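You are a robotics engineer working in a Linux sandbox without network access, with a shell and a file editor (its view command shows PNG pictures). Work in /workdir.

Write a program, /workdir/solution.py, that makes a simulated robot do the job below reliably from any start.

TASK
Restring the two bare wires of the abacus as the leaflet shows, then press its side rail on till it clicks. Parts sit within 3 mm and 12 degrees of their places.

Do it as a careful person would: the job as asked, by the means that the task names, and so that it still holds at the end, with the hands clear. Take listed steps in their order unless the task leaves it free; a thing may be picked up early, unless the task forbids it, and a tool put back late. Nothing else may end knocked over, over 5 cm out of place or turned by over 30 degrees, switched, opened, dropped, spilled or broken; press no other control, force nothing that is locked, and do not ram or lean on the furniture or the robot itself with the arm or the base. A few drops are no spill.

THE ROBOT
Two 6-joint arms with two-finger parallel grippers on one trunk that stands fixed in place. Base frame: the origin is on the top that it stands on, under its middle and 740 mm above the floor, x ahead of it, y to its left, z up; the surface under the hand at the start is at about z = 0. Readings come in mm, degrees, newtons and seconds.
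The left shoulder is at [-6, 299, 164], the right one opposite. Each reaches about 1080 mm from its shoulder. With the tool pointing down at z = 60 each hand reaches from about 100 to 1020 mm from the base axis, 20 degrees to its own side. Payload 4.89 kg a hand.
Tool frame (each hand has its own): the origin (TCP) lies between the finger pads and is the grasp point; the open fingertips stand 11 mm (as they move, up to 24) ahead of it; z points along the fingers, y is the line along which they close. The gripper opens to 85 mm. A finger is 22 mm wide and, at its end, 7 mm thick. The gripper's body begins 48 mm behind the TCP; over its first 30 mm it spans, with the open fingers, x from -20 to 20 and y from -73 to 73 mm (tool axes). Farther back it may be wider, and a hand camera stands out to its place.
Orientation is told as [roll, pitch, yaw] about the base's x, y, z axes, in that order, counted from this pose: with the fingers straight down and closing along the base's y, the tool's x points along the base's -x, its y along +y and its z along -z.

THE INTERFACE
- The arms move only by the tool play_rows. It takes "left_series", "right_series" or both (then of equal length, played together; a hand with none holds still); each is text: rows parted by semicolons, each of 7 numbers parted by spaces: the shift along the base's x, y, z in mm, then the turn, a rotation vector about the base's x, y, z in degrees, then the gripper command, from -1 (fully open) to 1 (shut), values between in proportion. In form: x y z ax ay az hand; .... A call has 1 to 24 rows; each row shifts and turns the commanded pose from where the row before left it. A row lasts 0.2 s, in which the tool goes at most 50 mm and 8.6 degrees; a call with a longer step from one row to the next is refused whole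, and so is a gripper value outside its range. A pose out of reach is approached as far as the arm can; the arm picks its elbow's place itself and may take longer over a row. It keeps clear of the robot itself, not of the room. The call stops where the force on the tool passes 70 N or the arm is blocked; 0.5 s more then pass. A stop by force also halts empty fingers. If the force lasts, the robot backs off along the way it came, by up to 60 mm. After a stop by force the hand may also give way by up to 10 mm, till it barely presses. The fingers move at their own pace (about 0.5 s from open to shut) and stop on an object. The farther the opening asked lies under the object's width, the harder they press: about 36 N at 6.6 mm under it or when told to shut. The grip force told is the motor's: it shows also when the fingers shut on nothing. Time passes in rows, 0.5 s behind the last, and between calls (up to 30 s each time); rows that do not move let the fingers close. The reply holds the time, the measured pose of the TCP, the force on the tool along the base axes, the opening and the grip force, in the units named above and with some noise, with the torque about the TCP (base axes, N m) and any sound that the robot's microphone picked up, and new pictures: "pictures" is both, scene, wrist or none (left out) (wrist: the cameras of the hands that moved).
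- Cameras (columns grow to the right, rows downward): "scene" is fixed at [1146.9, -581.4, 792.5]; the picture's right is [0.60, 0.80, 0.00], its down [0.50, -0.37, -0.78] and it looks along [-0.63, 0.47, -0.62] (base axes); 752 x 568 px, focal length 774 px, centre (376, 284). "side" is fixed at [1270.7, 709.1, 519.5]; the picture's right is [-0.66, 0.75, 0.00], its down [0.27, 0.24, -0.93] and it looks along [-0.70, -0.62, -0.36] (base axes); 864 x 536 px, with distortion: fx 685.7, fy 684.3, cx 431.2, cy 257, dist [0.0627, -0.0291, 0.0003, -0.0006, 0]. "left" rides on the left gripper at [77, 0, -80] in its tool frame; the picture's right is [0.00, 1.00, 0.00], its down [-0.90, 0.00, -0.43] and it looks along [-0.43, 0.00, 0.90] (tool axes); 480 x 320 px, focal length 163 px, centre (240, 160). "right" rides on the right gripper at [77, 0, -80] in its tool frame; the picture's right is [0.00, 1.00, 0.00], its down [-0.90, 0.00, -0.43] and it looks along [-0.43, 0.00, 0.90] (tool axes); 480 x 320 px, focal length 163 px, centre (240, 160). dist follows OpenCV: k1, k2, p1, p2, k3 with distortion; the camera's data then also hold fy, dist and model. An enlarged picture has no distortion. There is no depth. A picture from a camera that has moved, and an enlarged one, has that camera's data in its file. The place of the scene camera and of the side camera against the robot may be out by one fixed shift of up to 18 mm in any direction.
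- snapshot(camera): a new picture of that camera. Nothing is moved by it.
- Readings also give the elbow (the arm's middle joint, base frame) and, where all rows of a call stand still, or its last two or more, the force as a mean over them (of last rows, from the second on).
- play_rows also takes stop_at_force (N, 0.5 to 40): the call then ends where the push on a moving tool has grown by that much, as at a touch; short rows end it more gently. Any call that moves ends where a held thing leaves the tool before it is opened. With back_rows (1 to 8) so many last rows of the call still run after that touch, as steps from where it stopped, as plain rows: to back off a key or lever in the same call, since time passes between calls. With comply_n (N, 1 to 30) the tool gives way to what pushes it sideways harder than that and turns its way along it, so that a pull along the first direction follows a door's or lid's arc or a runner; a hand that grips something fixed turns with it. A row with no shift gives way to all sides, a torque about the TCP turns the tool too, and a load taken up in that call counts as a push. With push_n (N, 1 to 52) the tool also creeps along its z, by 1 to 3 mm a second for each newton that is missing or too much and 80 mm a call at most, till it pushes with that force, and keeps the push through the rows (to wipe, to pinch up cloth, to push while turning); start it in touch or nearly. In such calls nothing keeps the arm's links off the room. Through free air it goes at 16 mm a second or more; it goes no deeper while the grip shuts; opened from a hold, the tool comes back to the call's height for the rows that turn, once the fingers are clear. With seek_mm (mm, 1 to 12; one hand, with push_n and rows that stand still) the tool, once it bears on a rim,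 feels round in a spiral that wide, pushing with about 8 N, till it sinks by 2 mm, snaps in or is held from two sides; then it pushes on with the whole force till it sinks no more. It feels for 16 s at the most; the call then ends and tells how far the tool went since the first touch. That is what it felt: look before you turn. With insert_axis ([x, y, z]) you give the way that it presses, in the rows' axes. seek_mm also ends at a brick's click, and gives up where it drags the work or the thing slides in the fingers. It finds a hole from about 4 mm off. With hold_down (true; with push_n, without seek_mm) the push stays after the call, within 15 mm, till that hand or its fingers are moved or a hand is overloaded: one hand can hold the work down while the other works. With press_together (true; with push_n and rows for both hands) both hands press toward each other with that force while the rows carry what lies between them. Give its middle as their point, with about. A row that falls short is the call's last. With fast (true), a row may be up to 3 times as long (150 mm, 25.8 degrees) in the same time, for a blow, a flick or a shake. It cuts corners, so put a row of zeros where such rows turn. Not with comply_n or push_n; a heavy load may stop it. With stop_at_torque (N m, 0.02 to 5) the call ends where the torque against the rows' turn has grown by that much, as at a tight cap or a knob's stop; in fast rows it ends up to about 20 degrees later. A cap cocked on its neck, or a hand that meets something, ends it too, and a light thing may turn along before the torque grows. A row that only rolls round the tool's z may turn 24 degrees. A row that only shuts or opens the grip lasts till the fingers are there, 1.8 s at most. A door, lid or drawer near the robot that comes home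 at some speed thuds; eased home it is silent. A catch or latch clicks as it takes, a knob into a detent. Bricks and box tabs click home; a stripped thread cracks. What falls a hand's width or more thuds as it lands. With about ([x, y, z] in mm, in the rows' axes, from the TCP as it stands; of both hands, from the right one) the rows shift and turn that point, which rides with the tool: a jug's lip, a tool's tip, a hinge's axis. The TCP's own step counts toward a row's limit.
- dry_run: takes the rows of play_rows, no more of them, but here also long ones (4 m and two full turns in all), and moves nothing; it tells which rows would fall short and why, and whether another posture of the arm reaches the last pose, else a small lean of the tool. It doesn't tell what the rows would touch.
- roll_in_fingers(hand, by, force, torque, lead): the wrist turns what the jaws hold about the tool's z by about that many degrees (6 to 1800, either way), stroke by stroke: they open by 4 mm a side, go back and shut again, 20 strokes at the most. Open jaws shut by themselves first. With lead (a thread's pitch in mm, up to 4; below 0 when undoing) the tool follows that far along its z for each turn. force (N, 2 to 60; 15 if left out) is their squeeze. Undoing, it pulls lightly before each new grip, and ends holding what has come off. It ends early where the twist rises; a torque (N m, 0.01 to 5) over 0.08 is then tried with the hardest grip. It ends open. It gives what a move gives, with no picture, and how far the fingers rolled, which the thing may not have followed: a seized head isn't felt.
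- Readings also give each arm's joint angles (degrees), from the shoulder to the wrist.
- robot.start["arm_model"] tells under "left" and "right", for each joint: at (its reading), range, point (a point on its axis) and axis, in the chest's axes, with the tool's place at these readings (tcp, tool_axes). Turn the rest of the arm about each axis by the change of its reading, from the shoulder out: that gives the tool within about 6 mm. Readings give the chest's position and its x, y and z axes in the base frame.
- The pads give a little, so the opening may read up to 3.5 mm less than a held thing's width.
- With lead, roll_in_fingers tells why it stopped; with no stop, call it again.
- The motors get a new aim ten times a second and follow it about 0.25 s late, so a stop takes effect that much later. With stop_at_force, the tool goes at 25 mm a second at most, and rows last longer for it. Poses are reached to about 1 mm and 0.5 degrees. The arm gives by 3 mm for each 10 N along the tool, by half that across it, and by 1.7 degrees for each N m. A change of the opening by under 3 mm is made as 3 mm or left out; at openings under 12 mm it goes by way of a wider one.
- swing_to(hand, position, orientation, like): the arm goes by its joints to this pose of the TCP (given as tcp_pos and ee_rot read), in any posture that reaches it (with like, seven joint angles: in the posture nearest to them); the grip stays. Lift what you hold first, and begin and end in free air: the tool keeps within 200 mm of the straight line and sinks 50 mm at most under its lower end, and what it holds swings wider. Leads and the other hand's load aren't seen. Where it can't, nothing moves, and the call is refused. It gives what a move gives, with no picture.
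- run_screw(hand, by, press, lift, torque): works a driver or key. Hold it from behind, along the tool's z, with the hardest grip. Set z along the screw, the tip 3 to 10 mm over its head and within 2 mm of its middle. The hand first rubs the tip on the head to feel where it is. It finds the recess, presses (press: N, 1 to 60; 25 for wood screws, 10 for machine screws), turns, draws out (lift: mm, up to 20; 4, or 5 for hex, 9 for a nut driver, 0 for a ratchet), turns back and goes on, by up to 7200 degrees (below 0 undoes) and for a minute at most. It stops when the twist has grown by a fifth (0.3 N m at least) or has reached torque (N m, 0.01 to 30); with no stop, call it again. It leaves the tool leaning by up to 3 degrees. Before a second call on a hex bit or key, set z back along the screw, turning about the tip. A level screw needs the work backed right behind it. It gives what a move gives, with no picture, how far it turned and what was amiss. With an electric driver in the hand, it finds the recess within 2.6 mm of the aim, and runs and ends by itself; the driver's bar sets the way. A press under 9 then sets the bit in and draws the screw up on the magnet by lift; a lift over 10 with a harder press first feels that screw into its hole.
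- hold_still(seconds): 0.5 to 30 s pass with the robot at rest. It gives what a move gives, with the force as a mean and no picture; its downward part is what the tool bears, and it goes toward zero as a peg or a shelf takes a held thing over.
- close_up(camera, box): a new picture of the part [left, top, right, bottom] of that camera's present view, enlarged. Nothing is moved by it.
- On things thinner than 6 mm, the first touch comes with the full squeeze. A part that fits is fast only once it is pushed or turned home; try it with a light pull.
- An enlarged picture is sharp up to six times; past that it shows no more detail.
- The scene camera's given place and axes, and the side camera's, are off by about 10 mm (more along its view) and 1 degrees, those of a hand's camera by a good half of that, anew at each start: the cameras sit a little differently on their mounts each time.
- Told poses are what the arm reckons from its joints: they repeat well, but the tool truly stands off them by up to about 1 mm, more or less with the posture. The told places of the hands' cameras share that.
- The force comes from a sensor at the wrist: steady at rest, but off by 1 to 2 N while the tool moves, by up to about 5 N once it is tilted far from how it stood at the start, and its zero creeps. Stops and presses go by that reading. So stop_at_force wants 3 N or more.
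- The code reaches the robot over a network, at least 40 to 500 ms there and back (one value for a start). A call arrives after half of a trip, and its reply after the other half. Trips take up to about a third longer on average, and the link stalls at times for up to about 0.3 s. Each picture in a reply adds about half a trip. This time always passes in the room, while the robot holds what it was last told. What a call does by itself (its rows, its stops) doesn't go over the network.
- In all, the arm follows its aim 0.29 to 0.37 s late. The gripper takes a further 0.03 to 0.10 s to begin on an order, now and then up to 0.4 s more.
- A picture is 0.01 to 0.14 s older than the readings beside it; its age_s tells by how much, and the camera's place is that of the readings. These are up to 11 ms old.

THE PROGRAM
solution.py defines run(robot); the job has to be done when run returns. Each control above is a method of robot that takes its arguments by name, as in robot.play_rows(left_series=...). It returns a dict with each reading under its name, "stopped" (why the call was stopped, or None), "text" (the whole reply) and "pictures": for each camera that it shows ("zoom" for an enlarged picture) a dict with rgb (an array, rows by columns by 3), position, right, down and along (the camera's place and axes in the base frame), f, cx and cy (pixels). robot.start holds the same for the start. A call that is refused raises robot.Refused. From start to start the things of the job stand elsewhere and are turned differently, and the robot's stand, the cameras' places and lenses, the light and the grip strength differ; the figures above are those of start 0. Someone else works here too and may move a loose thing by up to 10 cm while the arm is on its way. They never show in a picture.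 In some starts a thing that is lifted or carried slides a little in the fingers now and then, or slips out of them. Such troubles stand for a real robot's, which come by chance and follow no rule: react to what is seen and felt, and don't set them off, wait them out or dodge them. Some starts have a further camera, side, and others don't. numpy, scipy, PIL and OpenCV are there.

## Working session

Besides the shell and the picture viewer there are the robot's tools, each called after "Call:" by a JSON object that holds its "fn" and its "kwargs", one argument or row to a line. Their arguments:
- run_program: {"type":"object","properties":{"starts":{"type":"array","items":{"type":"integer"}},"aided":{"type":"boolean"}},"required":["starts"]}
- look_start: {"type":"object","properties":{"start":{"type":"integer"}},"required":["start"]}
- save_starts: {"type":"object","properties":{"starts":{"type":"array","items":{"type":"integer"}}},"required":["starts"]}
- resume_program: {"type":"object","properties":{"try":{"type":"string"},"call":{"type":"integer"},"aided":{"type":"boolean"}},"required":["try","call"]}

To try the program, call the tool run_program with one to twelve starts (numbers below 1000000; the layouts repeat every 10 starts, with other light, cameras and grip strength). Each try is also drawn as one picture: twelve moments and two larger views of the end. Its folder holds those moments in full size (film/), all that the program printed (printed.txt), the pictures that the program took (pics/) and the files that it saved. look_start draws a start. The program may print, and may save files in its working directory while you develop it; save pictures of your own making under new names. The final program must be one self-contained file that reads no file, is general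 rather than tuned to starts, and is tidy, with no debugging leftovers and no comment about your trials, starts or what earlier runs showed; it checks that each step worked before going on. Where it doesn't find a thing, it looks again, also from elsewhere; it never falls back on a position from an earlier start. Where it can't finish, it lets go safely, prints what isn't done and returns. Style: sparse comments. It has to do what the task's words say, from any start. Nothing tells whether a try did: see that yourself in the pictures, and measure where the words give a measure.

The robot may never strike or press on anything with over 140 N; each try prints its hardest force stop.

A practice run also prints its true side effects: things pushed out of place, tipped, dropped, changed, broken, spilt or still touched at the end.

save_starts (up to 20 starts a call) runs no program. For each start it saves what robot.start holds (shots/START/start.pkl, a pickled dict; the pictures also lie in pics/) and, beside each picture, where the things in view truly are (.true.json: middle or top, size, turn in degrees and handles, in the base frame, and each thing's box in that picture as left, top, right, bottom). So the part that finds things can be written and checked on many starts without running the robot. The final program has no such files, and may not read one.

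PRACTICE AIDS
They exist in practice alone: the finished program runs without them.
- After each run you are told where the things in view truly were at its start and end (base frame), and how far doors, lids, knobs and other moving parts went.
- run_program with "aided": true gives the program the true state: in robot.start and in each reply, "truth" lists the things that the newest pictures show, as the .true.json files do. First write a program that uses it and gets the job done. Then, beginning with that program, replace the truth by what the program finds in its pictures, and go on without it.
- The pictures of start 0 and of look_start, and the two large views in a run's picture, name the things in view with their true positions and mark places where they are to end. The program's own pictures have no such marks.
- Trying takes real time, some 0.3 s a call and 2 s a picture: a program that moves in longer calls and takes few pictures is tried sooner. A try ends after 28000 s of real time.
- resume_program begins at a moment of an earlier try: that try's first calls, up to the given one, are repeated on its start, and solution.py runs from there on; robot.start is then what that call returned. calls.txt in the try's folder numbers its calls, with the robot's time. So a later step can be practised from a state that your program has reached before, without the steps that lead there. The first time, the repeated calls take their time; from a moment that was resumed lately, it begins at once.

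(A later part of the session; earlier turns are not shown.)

View /workdir/v/scenes0.png

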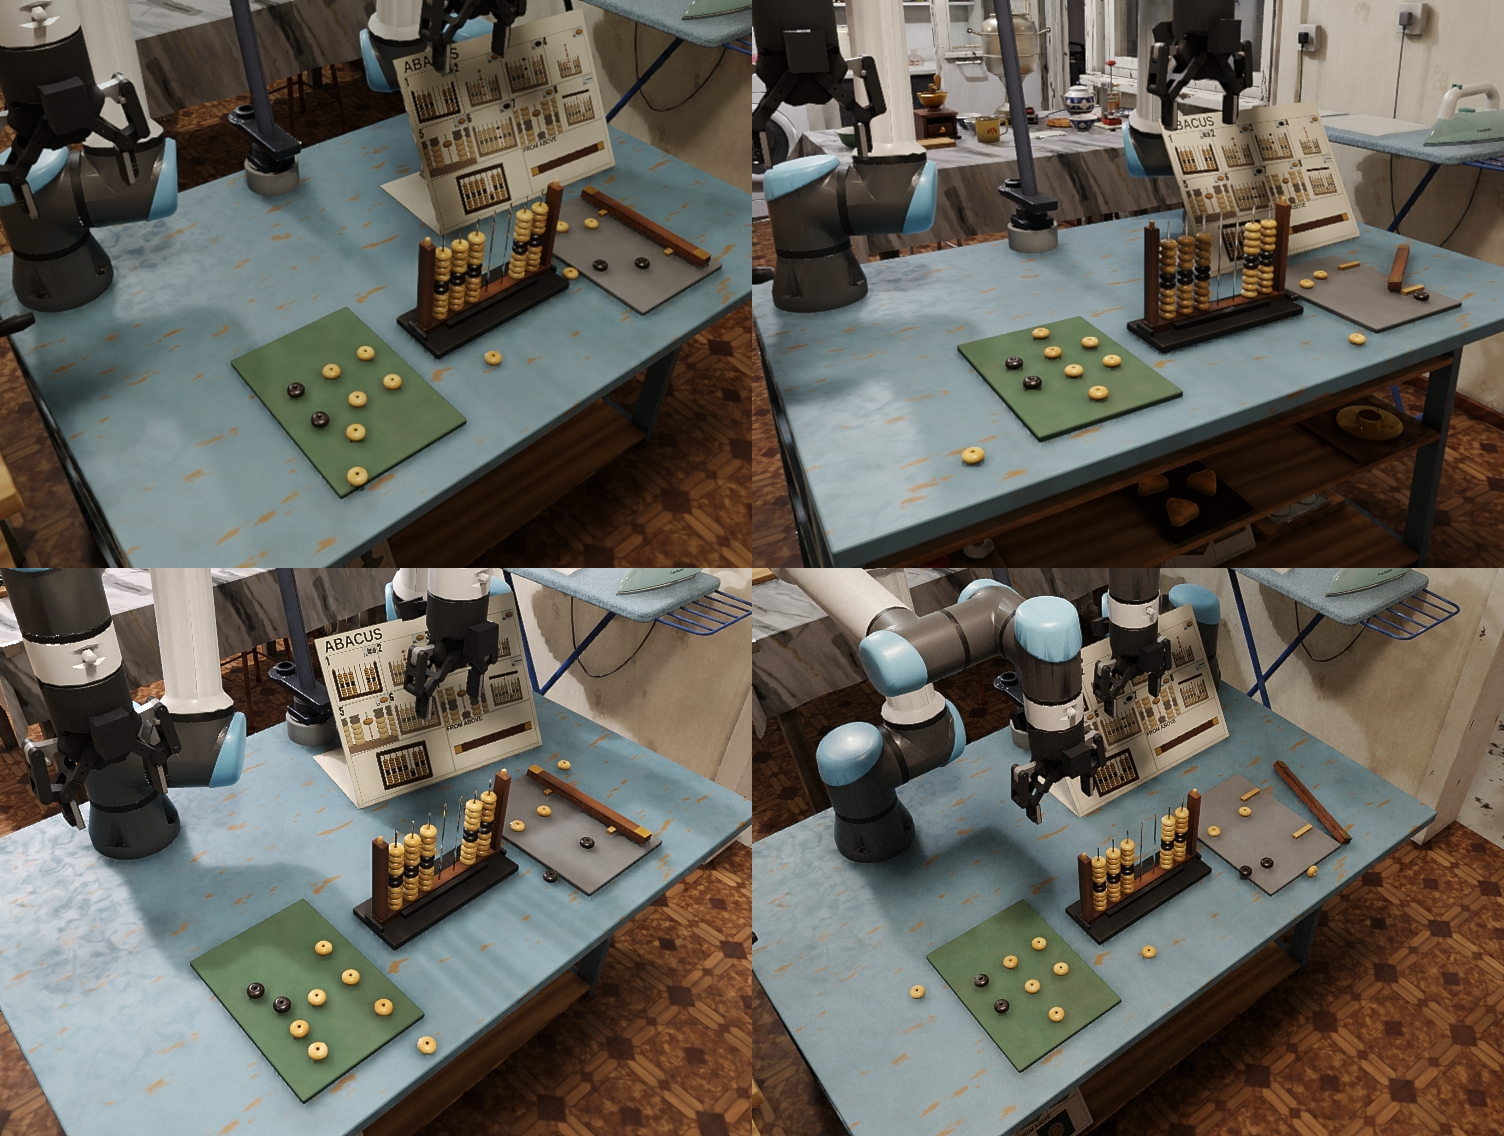

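View /workdir/v/scenes1.png

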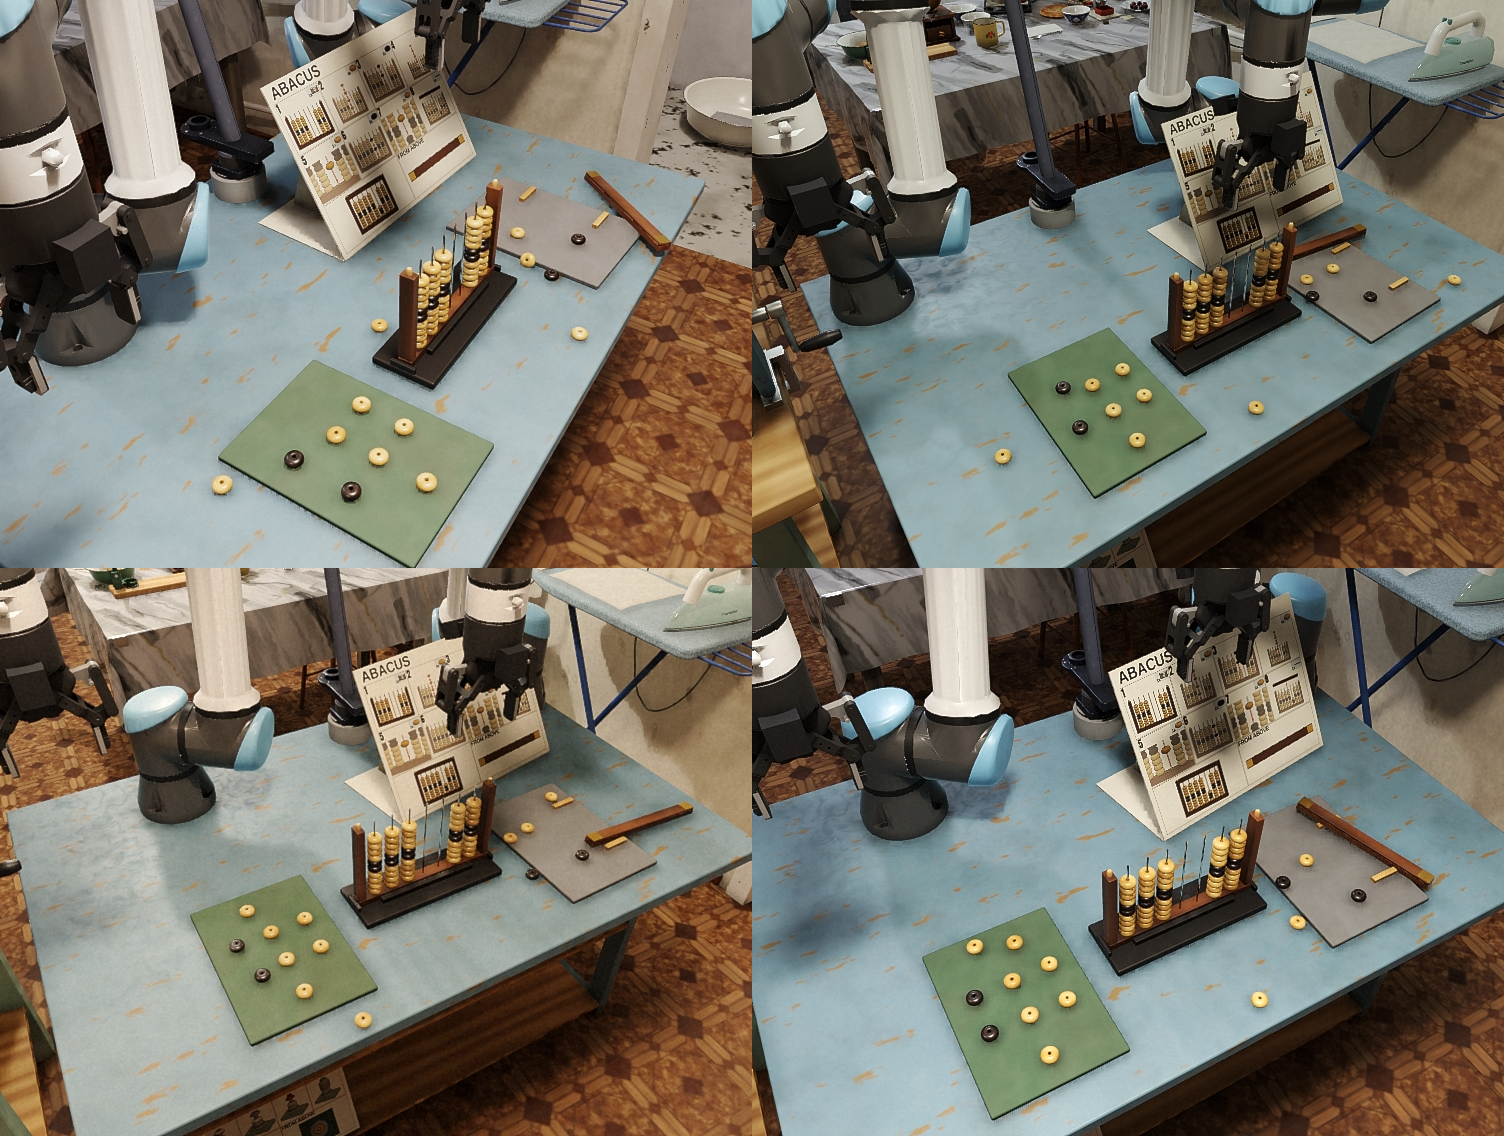

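View /workdir/v/scenes2.png

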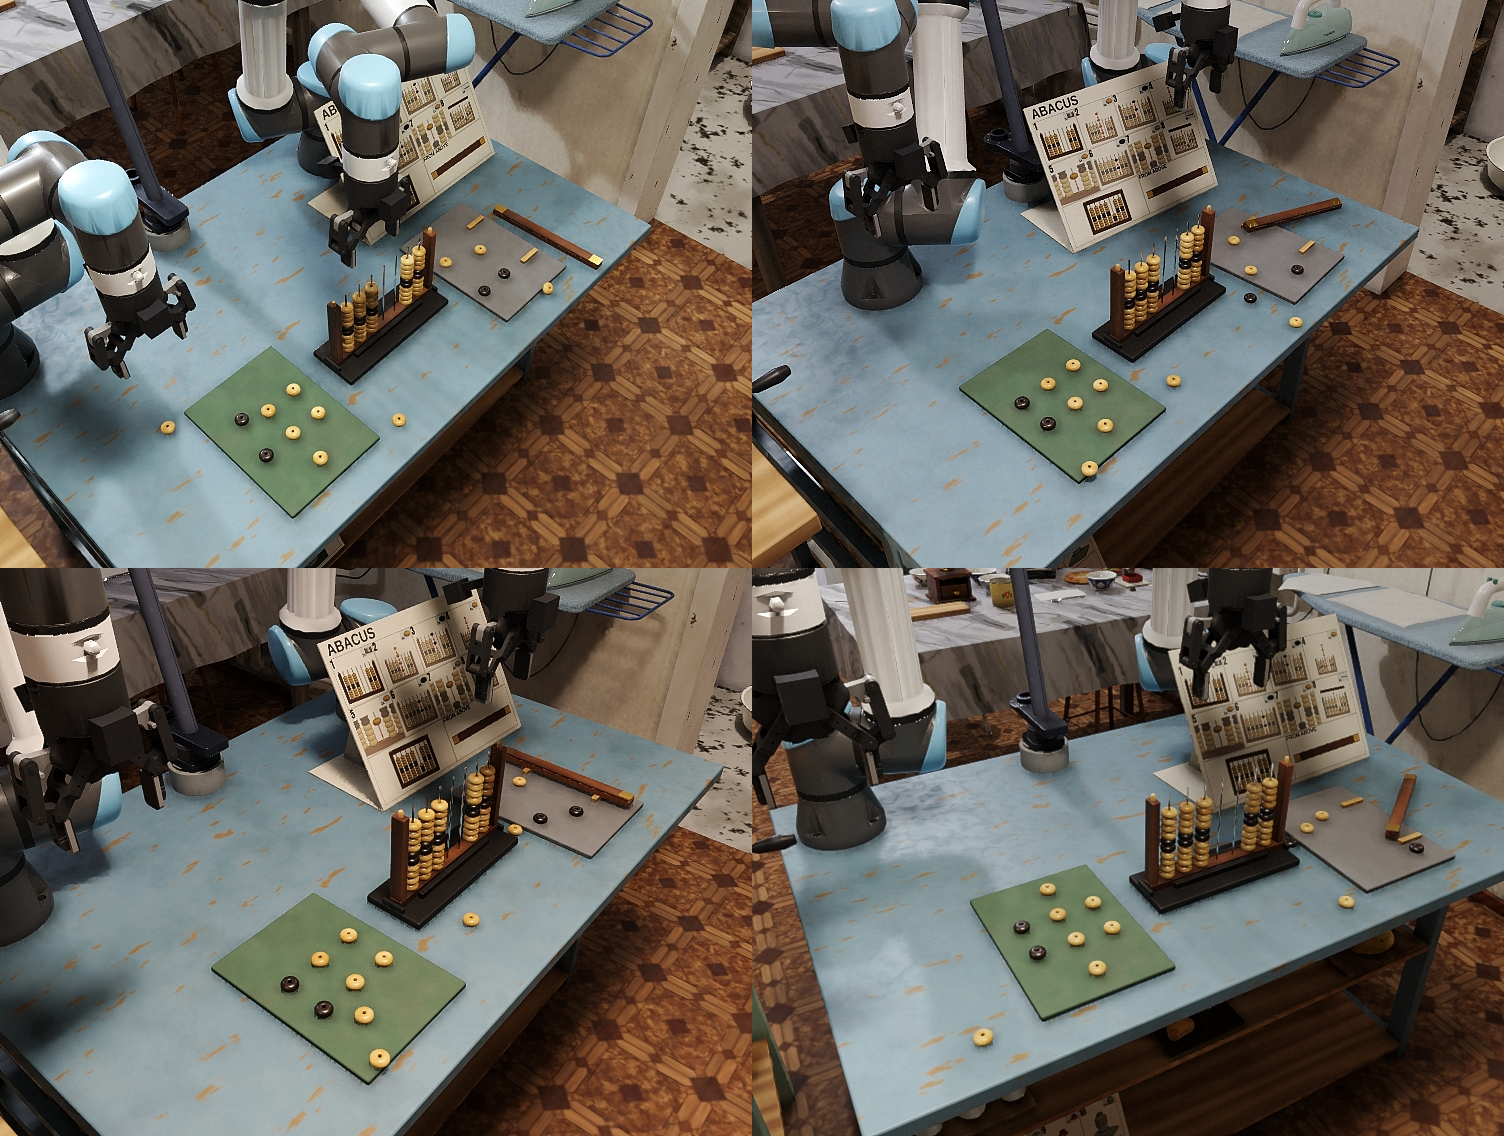

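```bash
cd /workdir; python3 -c "
import json,glob,pickle
for s in range(20):
    T={}
    for f in glob.glob(f'shots/{s}/pics/*.true.json'):
        for t in json.load(open(f))['things']:
            T[(t['name'],tuple(t['centre']))]=t
    st=pickle.load(open(f'shots/{s}/start.pkl','rb'))
    print('==',s,list(st['pictures']),st['left_tcp_pos'],st['left_ee_rot'],st['right_tcp_pos'],st['chest position'], 'f',[round(p['f']) for p in st['pictures'].values()])
    if s<12:
      for nm in ['light abacus bead','dark abacus bead']:
        print('  ',nm[:5],[tuple(int(x) for x in t['centre'])+((t['tilt'],) if t['tilt'] else ()) for k,t in sorted(T.items()) if k[0]==nm])
    for k,t in sorted(T.items()):
        if 'bead' not in k[0]: print('  ',{a:b for a,b in t.items() if a!='box'})
"
cat > solution.py <<'E'
import numpy as np, cv2
def box(p, pts, pad=5):
    d=np.array(pts)-p['position']
    z=d@p['along']
    u=p['cx']+p['f']*(d@p['right'])/z; v=p['cy']+p['f']*(d@p['down'])/z
    return [int(u.min()-pad),int(v.min()-pad),int(u.max()+pad),int(v.max()+pad)]
def run(robot):
    for b in ([550,140,864,410],[580,140,730,260],[700,160,864,290],[560,200,710,340],[680,235,864,410],[380,200,550,360],[420,205,520,275],[580,350,720,475]):
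        r=robot.close_up(camera='side',box=b)
        print(r['text'], {k:(v if k!='rgb' else v.shape) for k,v in r['pictures']['zoom'].items()})
    r=robot.close_up(camera='scene',box=[400,170,580,350])
    r=robot.close_up(camera='scene',box=[570,170,730,290])
    r=robot.close_up(camera='left',box=[190,100,330,160])
    print(r['text'], {k:(v if k!='rgb' else v.shape) for k,v in r['pictures']['zoom'].items()})
E
```

```text
== 0 ['scene', 'right', 'left', 'side'] [473.0, 42.2, 403.7] [0.0, 0.0, 0.1] [470.2, -442.1, 396.9] [0.2, -0.2, 164.0] f [774, 163, 163, 686]
   light [(442, 312, 16), (466, 360, 16), (493, -136, 16), (494, -194, 16), (532, 240, 6), (557, -194, 16), (559, -138, 16), (599, 11, 6), (601, -228, 16), (657, -265, 16)]
   dark  [(494, -251, 16), (553, 284, 16), (556, -253, 16), (589, 343, 16)]
   {'name': 'abacus side rail', 'centre': [525.0, 419.0, 26.0], 'size': [256.0, 22.0, 15.0], 'yaw': -180.0, 'tilt': 0, 'foot_top_z': [18.0, 33.0]}
   {'name': 'open abacus frame', 'centre': [505.0, 80.0, 100.0], 'size': [256.0, 24.0, 167.0], 'yaw': 90.0, 'tilt': 0, 'foot_top_z': [16.0, 183.0]}
== 1 ['scene', 'right', 'left', 'side'] [560.7, -4.6, 326.0] [0.0, 0.0, 0.0] [515.4, -460.2, 323.8] [0.0, 0.0, 163.8] f [738, 163, 163, 668]
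   light [(429, -182, 16), (467, 336, 16), (486, 285, 16), (493, -136, 16), (494, -194, 16), (557, -194, 16), (559, -138, 16), (624, -195, 16), (656, -369, 6), (669, 209, 6)]
   dark  [(494, -251, 16), (496, 242, 6), (556, -253, 16), (624, 404, 16)]
   {'name': 'abacus side rail', 'centre': [506.0, 493.0, 17.0], 'size': [256.0, 22.0, 15.0], 'yaw': 126.0, 'tilt': 8, 'foot_top_z': [0.0, 33.0]}
   {'name': 'open abacus frame', 'centre': [505.0, 80.0, 100.0], 'size': [256.0, 24.0, 167.0], 'yaw': 90.0, 'tilt': 0, 'foot_top_z': [16.0, 183.0]}
== 2 ['scene', 'right', 'left', 'side'] [466.6, -88.1, 316.4] [0.0, 0.0, 0.0] [431.8, -535.9, 347.6] [0.0, -0.0, 164.1] f [715, 163, 163, 718]
   light [(412, 304, 6), (486, 85, 16), (488, 152, 16), (493, -336, 16), (557, -394, 16), (559, -338, 16), (582, -441, 16), (624, -442, 16), (626, -335, 16), (701, -325, 6)]
   dark  [(494, -451, 16), (536, -437, 16), (590, 143, 16), (598, 41, 6)]
   {'name': 'abacus side rail', 'centre': [525.0, 219.0, 26.0], 'size': [256.0, 22.0, 15.0], 'yaw': -180.0, 'tilt': 0, 'foot_top_z': [18.0, 33.0]}
   {'name': 'open abacus frame', 'centre': [505.0, -120.0, 100.0], 'size': [256.0, 24.0, 167.0], 'yaw': 90.0, 'tilt': 0, 'foot_top_z': [16.0, 183.0]}
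== 3 ['scene', 'right', 'left', 'side'] [386.3, -40.7, 324.0] [0.0, 0.0, 0.0] [513.1, -282.2, 323.7] [-0.1, 0.1, 164.1] f [780, 163, 163, 642]
   light [(440, -541, 6), (485, 172, 16), (486, 85, 16), (493, -336, 16), (494, -394, 16), (557, -394, 16), (559, -338, 16), (619, -199, 6), (624, -395, 16), (677, 154, 11, 90)]
   dark  [(494, -452, 16), (556, -453, 16), (599, 56, 16), (610, 102, 16)]
   {'name': 'abacus side rail', 'centre': [544.0, 303.0, 12.0], 'size': [256.0, 22.0, 15.0], 'yaw': 163.0, 'tilt': 28, 'foot_top_z': [0.0, 24.0]}
   {'name': 'open abacus frame', 'centre': [505.0, -120.0, 100.0], 'size': [256.0, 24.0, 167.0], 'yaw': 90.0, 'tilt': 0, 'foot_top_z': [16.0, 183.0]}
== 4 ['scene', 'right', 'left', 'side'] [467.4, -82.9, 402.7] [0.0, 0.0, 0.0] [448.3, -648.4, 358.1] [-0.0, 0.1, 163.9] f [769, 163, 163, 740]
   light [(417, -522, 6), (425, -186, 6), (493, -336, 16), (494, -394, 16), (504, 122, 16), (547, 69, 11, 57), (557, -394, 16), (559, -338, 16), (624, -395, 16), (680, -47, 6)]
   dark  [(472, -452, 16), (556, -453, 16), (592, 59, 6), (596, 159, 16)]
   {'name': 'abacus side rail', 'centre': [631.0, 291.0, 16.0], 'size': [256.0, 22.0, 15.0], 'yaw': 138.0, 'tilt': 5, 'foot_top_z': [0.0, 31.0]}
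   {'name': 'noodle machine crank', 'centre': [276.0, -844.0, 187.0], 'handles': [[276.0, -726.0, 125.0]], 'moves': 'turns', 'axis': [0.0, 1.0, 0.0], 'pivot': [276.0, -779.0, 205.0], 'now': 0.0, 'shut_open': [0.0, 360.0]}
== 5 ['scene', 'right', 'left', 'side'] [558.8, 51.8, 322.3] [0.0, 0.0, 0.0] [473.3, -489.7, 373.6] [0.2, 0.2, 164.1] f [646, 163, 163, 740]
   light [(493, -136, 16), (494, -194, 16), (494, 285, 16), (499, 352, 16), (531, -370, 6), (557, -194, 16), (559, -138, 16), (624, -195, 16), (648, 529, 6), (670, -2, 6)]
   dark  [(472, -236, 16), (535, 259, 16), (556, -253, 16), (596, 346, 16)]
   {'name': 'abacus side rail', 'centre': [427.0, 379.0, 18.0], 'size': [256.0, 22.0, 15.0], 'yaw': 84.0, 'tilt': 0, 'foot_top_z': [10.0, 25.0]}
   {'name': 'open abacus frame', 'centre': [505.0, 80.0, 100.0], 'size': [256.0, 24.0, 167.0], 'yaw': 90.0, 'tilt': 0, 'foot_top_z': [16.0, 183.0]}
== 6 ['scene', 'right', 'left', 'side'] [556.8, -69.1, 336.4] [0.0, 0.0, 0.0] [482.1, -596.6, 404.5] [-0.1, -0.0, 163.9] f [669, 163, 163, 740]
   light [(430, 226, 16), (432, -411, 16), (485, 123, 16), (493, -336, 16), (493, 77, 16), (494, -394, 16), (557, -394, 16), (559, -338, 16), (624, -395, 16), (703, -341, 6)]
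   dark  [(494, -451, 16), (567, -438, 16), (581, 59, 6), (592, 161, 16)]
   {'name': 'abacus side rail', 'centre': [576.0, 319.0, 15.0], 'size': [256.0, 22.0, 15.0], 'yaw': 89.0, 'tilt': 3, 'foot_top_z': [0.0, 30.0]}
   {'name': 'open abacus frame', 'centre': [505.0, -120.0, 100.0], 'size': [256.0, 24.0, 167.0], 'yaw': 90.0, 'tilt': 0, 'foot_top_z': [16.0, 183.0]}
== 7 ['scene', 'right', 'left', 'side'] [387.7, -17.1, 364.9] [0.0, 0.1, 0.0] [434.1, -546.1, 398.8] [0.1, 0.1, 163.9] f [717, 163, 163, 676]
   light [(412, -420, 16), (433, -365, 16), (493, -336, 16), (494, -394, 16), (510, 126, 16), (557, -394, 16), (559, -338, 16), (601, 38, 6), (624, -395, 16), (685, -96, 6)]
   dark  [(494, -451, 16), (530, 62, 16), (556, -453, 16), (610, 151, 16)]
   {'name': 'abacus side rail', 'centre': [523.0, 234.0, 23.0], 'size': [256.0, 22.0, 15.0], 'yaw': -163.0, 'tilt': 3, 'foot_top_z': [9.0, 36.0]}
   {'name': 'open abacus frame', 'centre': [505.0, -120.0, 100.0], 'size': [256.0, 24.0, 167.0], 'yaw': 90.0, 'tilt': 0, 'foot_top_z': [16.0, 183.0]}
== 8 ['scene', 'right', 'left', 'side'] [559.5, 41.0, 333.8] [0.0, 0.0, 0.0] [475.5, -297.0, 318.0] [0.1, -0.0, 164.1] f [780, 163, 163, 666]
   light [(391, -281, 6), (486, 335, 16), (493, -86, 16), (494, -144, 16), (514, 411, 16), (557, -144, 16), (559, -88, 16), (624, -145, 16), (664, 2, 6), (674, 425, 10, 44)]
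   dark  [(474, -187, 16), (556, -203, 16), (589, 393, 16), (590, 329, 16)]
   {'name': 'abacus side rail', 'centre': [583.0, 547.0, 8.0], 'size': [256.0, 22.0, 15.0], 'yaw': -177.0, 'tilt': 0, 'foot_top_z': [0.0, 15.0]}
   {'name': 'open abacus frame', 'centre': [505.0, 130.0, 100.0], 'size': [256.0, 24.0, 167.0], 'yaw': 90.0, 'tilt': 0, 'foot_top_z': [16.0, 183.0]}
== 9 ['scene', 'right', 'left', 'side'] [474.8, -14.9, 392.7] [0.0, 0.1, 0.1] [347.4, -512.6, 336.7] [0.0, -0.0, 164.1] f [780, 163, 163, 661]
   light [(473, 149, 16), (493, -336, 16), (494, -394, 16), (557, -394, 16), (557, 89, 16), (559, -338, 16), (624, -395, 16), (634, -240, 6), (664, -471, 16), (702, 29, 6)]
   dark  [(494, -451, 16), (556, -453, 16), (600, 29, 6), (623, 155, 16)]
   {'name': 'abacus side rail', 'centre': [509.0, 318.0, 17.0], 'size': [256.0, 22.0, 15.0], 'yaw': -109.0, 'tilt': 12, 'foot_top_z': [0.0, 34.0]}
   {'name': 'open abacus frame', 'centre': [505.0, -120.0, 100.0], 'size': [256.0, 24.0, 167.0], 'yaw': 90.0, 'tilt': 0, 'foot_top_z': [16.0, 183.0]}
== 10 ['scene', 'right', 'left', 'side'] [550.4, 110.0, 325.7] [-0.1, 0.1, 0.0] [448.7, -406.2, 344.2] [0.0, 0.0, 164.1] f [741, 163, 163, 720]
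   light [(442, 312, 16), (466, 360, 16), (493, -136, 16), (494, -194, 16), (532, 240, 6), (557, -194, 16), (559, -138, 16), (599, 11, 6), (601, -228, 16), (657, -265, 16)]
   dark  [(494, -251, 16), (553, 284, 16), (556, -253, 16), (589, 343, 16)]
   {'name': 'abacus side rail', 'centre': [525.0, 419.0, 26.0], 'size': [256.0, 22.0, 15.0], 'yaw': -180.0, 'tilt': 0, 'foot_top_z': [18.0, 33.0]}
   {'name': 'open abacus frame', 'centre': [505.0, 80.0, 100.0], 'size': [256.0, 24.0, 167.0], 'yaw': 90.0, 'tilt': 0, 'foot_top_z': [16.0, 183.0]}
== 11 ['scene', 'right', 'left', 'side'] [559.7, 41.1, 349.2] [0.0, 0.1, 0.0] [612.5, -470.6, 366.0] [0.0, 0.1, 164.0] f [734, 163, 163, 725]
   light [(429, -182, 16), (467, 336, 16), (486, 285, 16), (493, -136, 16), (494, -194, 16), (557, -194, 16), (559, -138, 16), (624, -195, 16), (656, -369, 6), (669, 209, 6)]
   dark  [(494, -252, 16), (496, 242, 6), (556, -253, 16), (624, 404, 16)]
   {'name': 'abacus side rail', 'centre': [506.0, 493.0, 17.0], 'size': [256.0, 22.0, 15.0], 'yaw': 126.0, 'tilt': 8, 'foot_top_z': [0.0, 33.0]}
   {'name': 'open abacus frame', 'centre': [505.0, 80.0, 100.0], 'size': [256.0, 24.0, 167.0], 'yaw': 90.0, 'tilt': 0, 'foot_top_z': [16.0, 183.0]}
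== 12 ['scene', 'right', 'left', 'side'] [556.0, -79.2, 328.3] [0.0, 0.0, 0.1] [385.0, -511.5, 351.2] [-0.1, -0.1, 164.0] f [708, 163, 163, 699]
   {'name': 'abacus side rail', 'centre': [525.0, 219.0, 26.0], 'size': [256.0, 22.0, 15.0], 'yaw': -180.0, 'tilt': 0, 'foot_top_z': [18.0, 33.0]}
   {'name': 'open abacus frame', 'centre': [505.0, -120.0, 100.0], 'size': [256.0, 24.0, 167.0], 'yaw': 90.0, 'tilt': 0, 'foot_top_z': [16.0, 183.0]}
== 13 ['scene', 'right', 'left', 'side'] [386.1, -34.8, 398.5] [0.0, 0.0, -0.1] [653.4, -282.1, 272.1] [0.1, 0.0, 164.0] f [780, 163, 163, 662]
   {'name': 'abacus side rail', 'centre': [544.0, 303.0, 12.0], 'size': [256.0, 22.0, 15.0], 'yaw': 163.0, 'tilt': 28, 'foot_top_z': [0.0, 24.0]}
   {'name': 'open abacus frame', 'centre': [505.0, -120.0, 100.0], 'size': [256.0, 24.0, 167.0], 'yaw': 90.0, 'tilt': 0, 'foot_top_z': [16.0, 183.0]}
== 14 ['scene', 'right', 'left', 'side'] [474.0, -25.6, 418.0] [0.0, 0.0, 0.0] [469.6, -610.3, 361.8] [-0.1, -0.0, 164.1] f [697, 163, 163, 632]
   {'name': 'abacus side rail', 'centre': [630.0, 291.0, 16.0], 'size': [256.0, 22.0, 15.0], 'yaw': 138.0, 'tilt': 5, 'foot_top_z': [0.0, 31.0]}
   {'name': 'noodle machine crank', 'centre': [276.0, -844.0, 187.0], 'handles': [[276.0, -726.0, 125.0]], 'moves': 'turns', 'axis': [0.0, 1.0, 0.0], 'pivot': [276.0, -779.0, 205.0], 'now': 0.0, 'shut_open': [0.0, 360.0]}
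== 15 ['scene', 'right', 'left', 'side'] [468.2, 79.9, 413.1] [0.0, 0.0, 0.0] [504.7, -436.1, 338.3] [0.1, 0.1, 163.9] f [689, 163, 163, 630]
   {'name': 'abacus side rail', 'centre': [427.0, 379.0, 18.0], 'size': [256.0, 22.0, 15.0], 'yaw': 84.0, 'tilt': 0, 'foot_top_z': [10.0, 25.0]}
   {'name': 'open abacus frame', 'centre': [505.0, 80.0, 100.0], 'size': [256.0, 24.0, 167.0], 'yaw': 90.0, 'tilt': 0, 'foot_top_z': [16.0, 183.0]}
== 16 ['scene', 'right', 'left', 'side'] [468.2, -77.5, 409.9] [0.0, 0.0, 0.0] [437.9, -502.1, 319.8] [-0.2, -0.2, 164.1] f [730, 163, 163, 735]
   {'name': 'abacus side rail', 'centre': [576.0, 319.0, 15.0], 'size': [256.0, 22.0, 15.0], 'yaw': 89.0, 'tilt': 3, 'foot_top_z': [0.0, 30.0]}
   {'name': 'open abacus frame', 'centre': [505.0, -120.0, 100.0], 'size': [256.0, 24.0, 167.0], 'yaw': 90.0, 'tilt': 0, 'foot_top_z': [16.0, 183.0]}
== 17 ['scene', 'right', 'left', 'side'] [560.0, -30.5, 332.2] [0.0, 0.0, 0.0] [497.9, -548.2, 382.3] [-0.0, -0.1, 164.0] f [780, 163, 163, 658]
   {'name': 'abacus side rail', 'centre': [523.0, 234.0, 23.0], 'size': [256.0, 22.0, 15.0], 'yaw': -163.0, 'tilt': 3, 'foot_top_z': [9.0, 36.0]}
   {'name': 'open abacus frame', 'centre': [505.0, -120.0, 100.0], 'size': [256.0, 24.0, 167.0], 'yaw': 90.0, 'tilt': 0, 'foot_top_z': [16.0, 183.0]}
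== 18 ['scene', 'right', 'left', 'side'] [549.7, 111.1, 324.8] [0.0, 0.0, 0.0] [420.1, -372.5, 416.6] [-0.0, -0.1, 164.0] f [708, 163, 163, 680]
   {'name': 'abacus side rail', 'centre': [583.0, 547.0, 8.0], 'size': [256.0, 22.0, 15.0], 'yaw': -177.0, 'tilt': 0, 'foot_top_z': [0.0, 15.0]}
   {'name': 'open abacus frame', 'centre': [505.0, 130.0, 100.0], 'size': [256.0, 24.0, 167.0], 'yaw': 90.0, 'tilt': 0, 'foot_top_z': [16.0, 183.0]}
== 19 ['scene', 'right', 'left', 'side'] [467.6, -80.3, 401.6] [0.0, 0.0, 0.1] [441.6, -616.6, 363.9] [-0.0, 0.1, 164.0] f [630, 163, 163, 740]
   {'name': 'abacus side rail', 'centre': [509.0, 318.0, 17.0], 'size': [256.0, 22.0, 15.0], 'yaw': -109.0, 'tilt': 12, 'foot_top_z': [0.0, 34.0]}
   {'name': 'open abacus frame', 'centre': [505.0, -120.0, 100.0], 'size': [256.0, 24.0, 167.0], 'yaw': 90.0, 'tilt': 0, 'foot_top_z': [16.0, 183.0]}
```

Call:
{"fn": "run_program", "kwargs": {
  "starts": [0],
  "aided": true
}}

```text
start 0: the program ran to its end; ended at 1 s after 11 calls; force stops 0; side effects: none; picture: runs/002_start0/film.png
truly, at the start (base frame, mm): light abacus bead middle [493.0, -136.0, 16.0], turned 90.0 degrees; light abacus bead middle [559.0, -138.0, 16.0], turned 90.0 degrees; light abacus bead middle [466.0, 360.0, 16.0], turned 53.0 degrees; light abacus bead middle [657.0, -265.0, 16.0], turned 150.0 degrees; dark abacus bead middle [494.0, -251.0, 16.0], turned 90.0 degrees; dark abacus bead middle [553.0, 284.0, 16.0], turned 90.0 degrees; light abacus bead middle [557.0, -194.0, 16.0], turned 90.0 degrees; light abacus bead middle [599.0, 11.0, 6.0], turned -5.0 degrees; light abacus bead middle [532.0, 240.0, 6.0], turned 113.0 degrees; light abacus bead middle [494.0, -194.0, 16.0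], turned 90.0 degrees; light abacus bead middle [601.0, -228.0, 16.0], turned -33.0 degrees; dark abacus bead middle [589.0, 343.0, 16.0], turned 90.0 degrees; dark abacus bead middle [556.0, -253.0, 16.0], turned 90.0 degrees; light abacus bead middle [442.0, 312.0, 16.0], turned -67.0 degrees; abacus side rail middle [525.0, 419.0, 26.0], turned -180.0 degrees; open abacus frame middle [505.0, 80.0, 100.0], turned 90.0 degrees
truly, at the end (base frame, mm): light abacus bead middle [493.0, -136.0, 16.0], turned 90.0 degrees; light abacus bead middle [559.0, -138.0, 16.0], turned 90.0 degrees; light abacus bead middle [466.0, 360.0, 16.0], turned 53.0 degrees; light abacus bead middle [657.0, -265.0, 16.0], turned 150.0 degrees; dark abacus bead middle [494.0, -251.0, 16.0], turned 90.0 degrees; dark abacus bead middle [553.0, 284.0, 16.0], turned 90.0 degrees; light abacus bead middle [557.0, -194.0, 16.0], turned 90.0 degrees; light abacus bead middle [599.0, 11.0, 6.0], turned -5.0 degrees; light abacus bead middle [532.0, 240.0, 6.0], turned 113.0 degrees; light abacus bead middle [494.0, -194.0, 16.0], turned 90.0 degrees; light abacus bead middle [601.0, -228.0, 16.0], turned -33.0 degrees; dark abacus bead middle [589.0, 343.0, 16.0], turned 90.0 degrees; dark abacus bead middle [556.0, -253.0, 16.0], turned 90.0 degrees; light abacus bead middle [442.0, 312.0, 16.0], turned -67.0 degrees; abacus side rail middle [525.0, 419.0, 26.0], turned -180.0 degrees; open abacus frame middle [505.0, 80.0, 100.0], turned 90.0 degrees
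68.0, 'cx': -25.5, 'cy': 233.1, 'age_s': 0.065, 'rgb': (538, 864, 3)}
4.49 times; it has an f, cx and cy of its own {'position': array([1270.7,  709.1,  519.5]), 'right': array([-0.663 ,  0.7486,  0.    ]), 'down': array([ 0.2681,  0.2375, -0.9337]), 'along': array([-0.6989, -0.619 , -0.3582]), 'f': 3079.5, 'cx': -565.2, 'cy': 524.1, 'age_s': 0.118, 'rgb': (538, 864, 3)}
4.16 times; it has an f, cx and cy of its own {'position': array([1270.7,  709.1,  519.5]), 'right': array([-0.663 ,  0.7486,  0.    ]), 'down': array([ 0.2681,  0.2375, -0.9337]), 'along': array([-0.6989, -0.619 , -0.3582]), 'f': 2855.0, 'cx': -992.3, 'cy': 401.0, 'age_s': 0.094, 'rgb': (538, 864, 3)}
3.84 times; it has an f, cx and cy of its own {'position': array([1270.7,  709.1,  519.5]), 'right': array([-0.663 ,  0.7486,  0.    ]), 'down': array([ 0.2681,  0.2375, -0.9337]), 'along': array([-0.6989, -0.619 , -0.3582]), 'f': 2635.9, 'cx': -346.3, 'cy': 218.9, 'age_s': 0.07, 'rgb': (538, 864, 3)}
3.10 times; it has an f, cx and cy of its own {'position': array([1270.7,  709.1,  519.5]), 'right': array([-0.663 ,  0.7486,  0.    ]), 'down': array([ 0.2681,  0.2375, -0.9337]), 'along': array([-0.6989, -0.619 , -0.3582]), 'f': 2123.3, 'cx': -516.5, 'cy': 67.7, 'age_s': 0.097, 'rgb': (538, 864, 3)}
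3.36 times; it has an f, cx and cy of its own {'position': array([1270.7,  709.1,  519.5]), 'right': array([-0.663 ,  0.7486,  0.    ]), 'down': array([ 0.2681,  0.2375, -0.9337]), 'along': array([-0.6989, -0.619 , -0.3582]), 'f': 2301.7, 'cx': 318.7, 'cy': 191.7, 'age_s': 0.073, 'rgb': (538, 864, 3)}
7.67 times; it has an f, cx and cy of its own {'position': array([1270.7,  709.1,  519.5]), 'right': array([-0.663 ,  0.7486,  0.    ]), 'down': array([ 0.2681,  0.2375, -0.9337]), 'along': array([-0.6989, -0.619 , -0.3582]), 'f': 5259.4, 'cx': 134.6, 'cy': 399.4, 'age_s': 0.116, 'rgb': (538, 864, 3)}
4.32 times; it has an f, cx and cy of its own {'position': array([1270.7,  709.1,  519.5]), 'right': array([-0.663 ,  0.7486,  0.    ]), 'down': array([ 0.2681,  0.2375, -0.9337]), 'along': array([-0.6989, -0.619 , -0.3582]), 'f': 2965.0, 'cx': -505.3, 'cy': -398.8, 'age_s': 0.082, 'rgb': (538, 864, 3)}
3.43 times; it has an f, cx and cy of its own {'position': array([396.8,  42.3, 484.2]), 'right': array([-0.0022,  1.    , -0.0012]), 'down': array([0.9024, 0.0025, 0.4309]), 'along': array([ 4.309e-01, -1.000e-04, -9.024e-01]), 'f': 558.8, 'cx': 171.4, 'cy': 262.9, 'age_s': 0.023, 'rgb': (320, 480, 3)}
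```

```bash
cd /workdir; ls -R runs; cat runs/*/calls.txt
```

```text
runs:
002_start0

runs/002_start0:
calls.txt
film
film.png
pics
printed.txt
solution.py

runs/002_start0/film:
00_0s.png
01_0s.png
02_0s.png
03_0s.png
04_0s.png
05_0s.png
06_1s.png
07_1s.png
08_1s.png
09_1s.png
10_1s.png
11_1s.png

runs/002_start0/pics:
000_left.json
000_left.png
000_right.json
000_right.png
000_scene.json
000_scene.png
000_side.json
000_side.png
001_zoom.json
001_zoom.png
002_zoom.json
002_zoom.png
003_zoom.json
003_zoom.png
004_zoom.json
004_zoom.png
005_zoom.json
005_zoom.png
006_zoom.json
006_zoom.png
007_zoom.json
007_zoom.png
008_zoom.json
008_zoom.png
009_zoom.json
009_zoom.png
010_zoom.json
010_zoom.png
011_zoom.json
011_zoom.png
1 0.1 s close_up
2 0.2 s close_up
3 0.3 s close_up
4 0.4 s close_up
5 0.6 s close_up
6 0.7 s close_up
7 0.8 s close_up
8 0.9 s close_up
9 1.0 s close_up
10 1.1 s close_up
11 1.2 s close_up
```

View /workdir/runs/002_start0/pics/001_zoom.png

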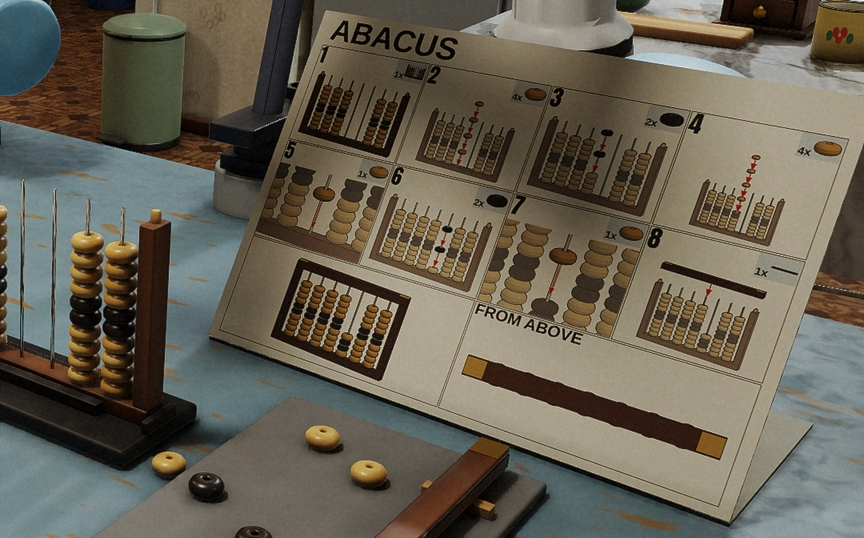

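```bash
cd /workdir; python3 -c "
import cv2,numpy as np
ims=[cv2.imread(f'runs/002_start0/pics/{i:03d}_zoom.png') for i in (2,3,4,5)]
cv2.imwrite('v/a.png',np.vstack([np.hstack(ims[:2]),np.hstack(ims[2:])]))
ims=[cv2.resize(cv2.imread(f'runs/002_start0/pics/{i:03d}_zoom.png'),(864,538)) if i<9 else cv2.copyMakeBorder(cv2.imread(f'runs/002_start0/pics/{i:03d}_zoom.png')[:538],0,0,0,112,0) for i in (6,7,8,9)]
cv2.imwrite('v/b.png',np.vstack([np.hstack(ims[:2]),np.hstack(ims[2:])]))
"
```

```text
(no output)
```

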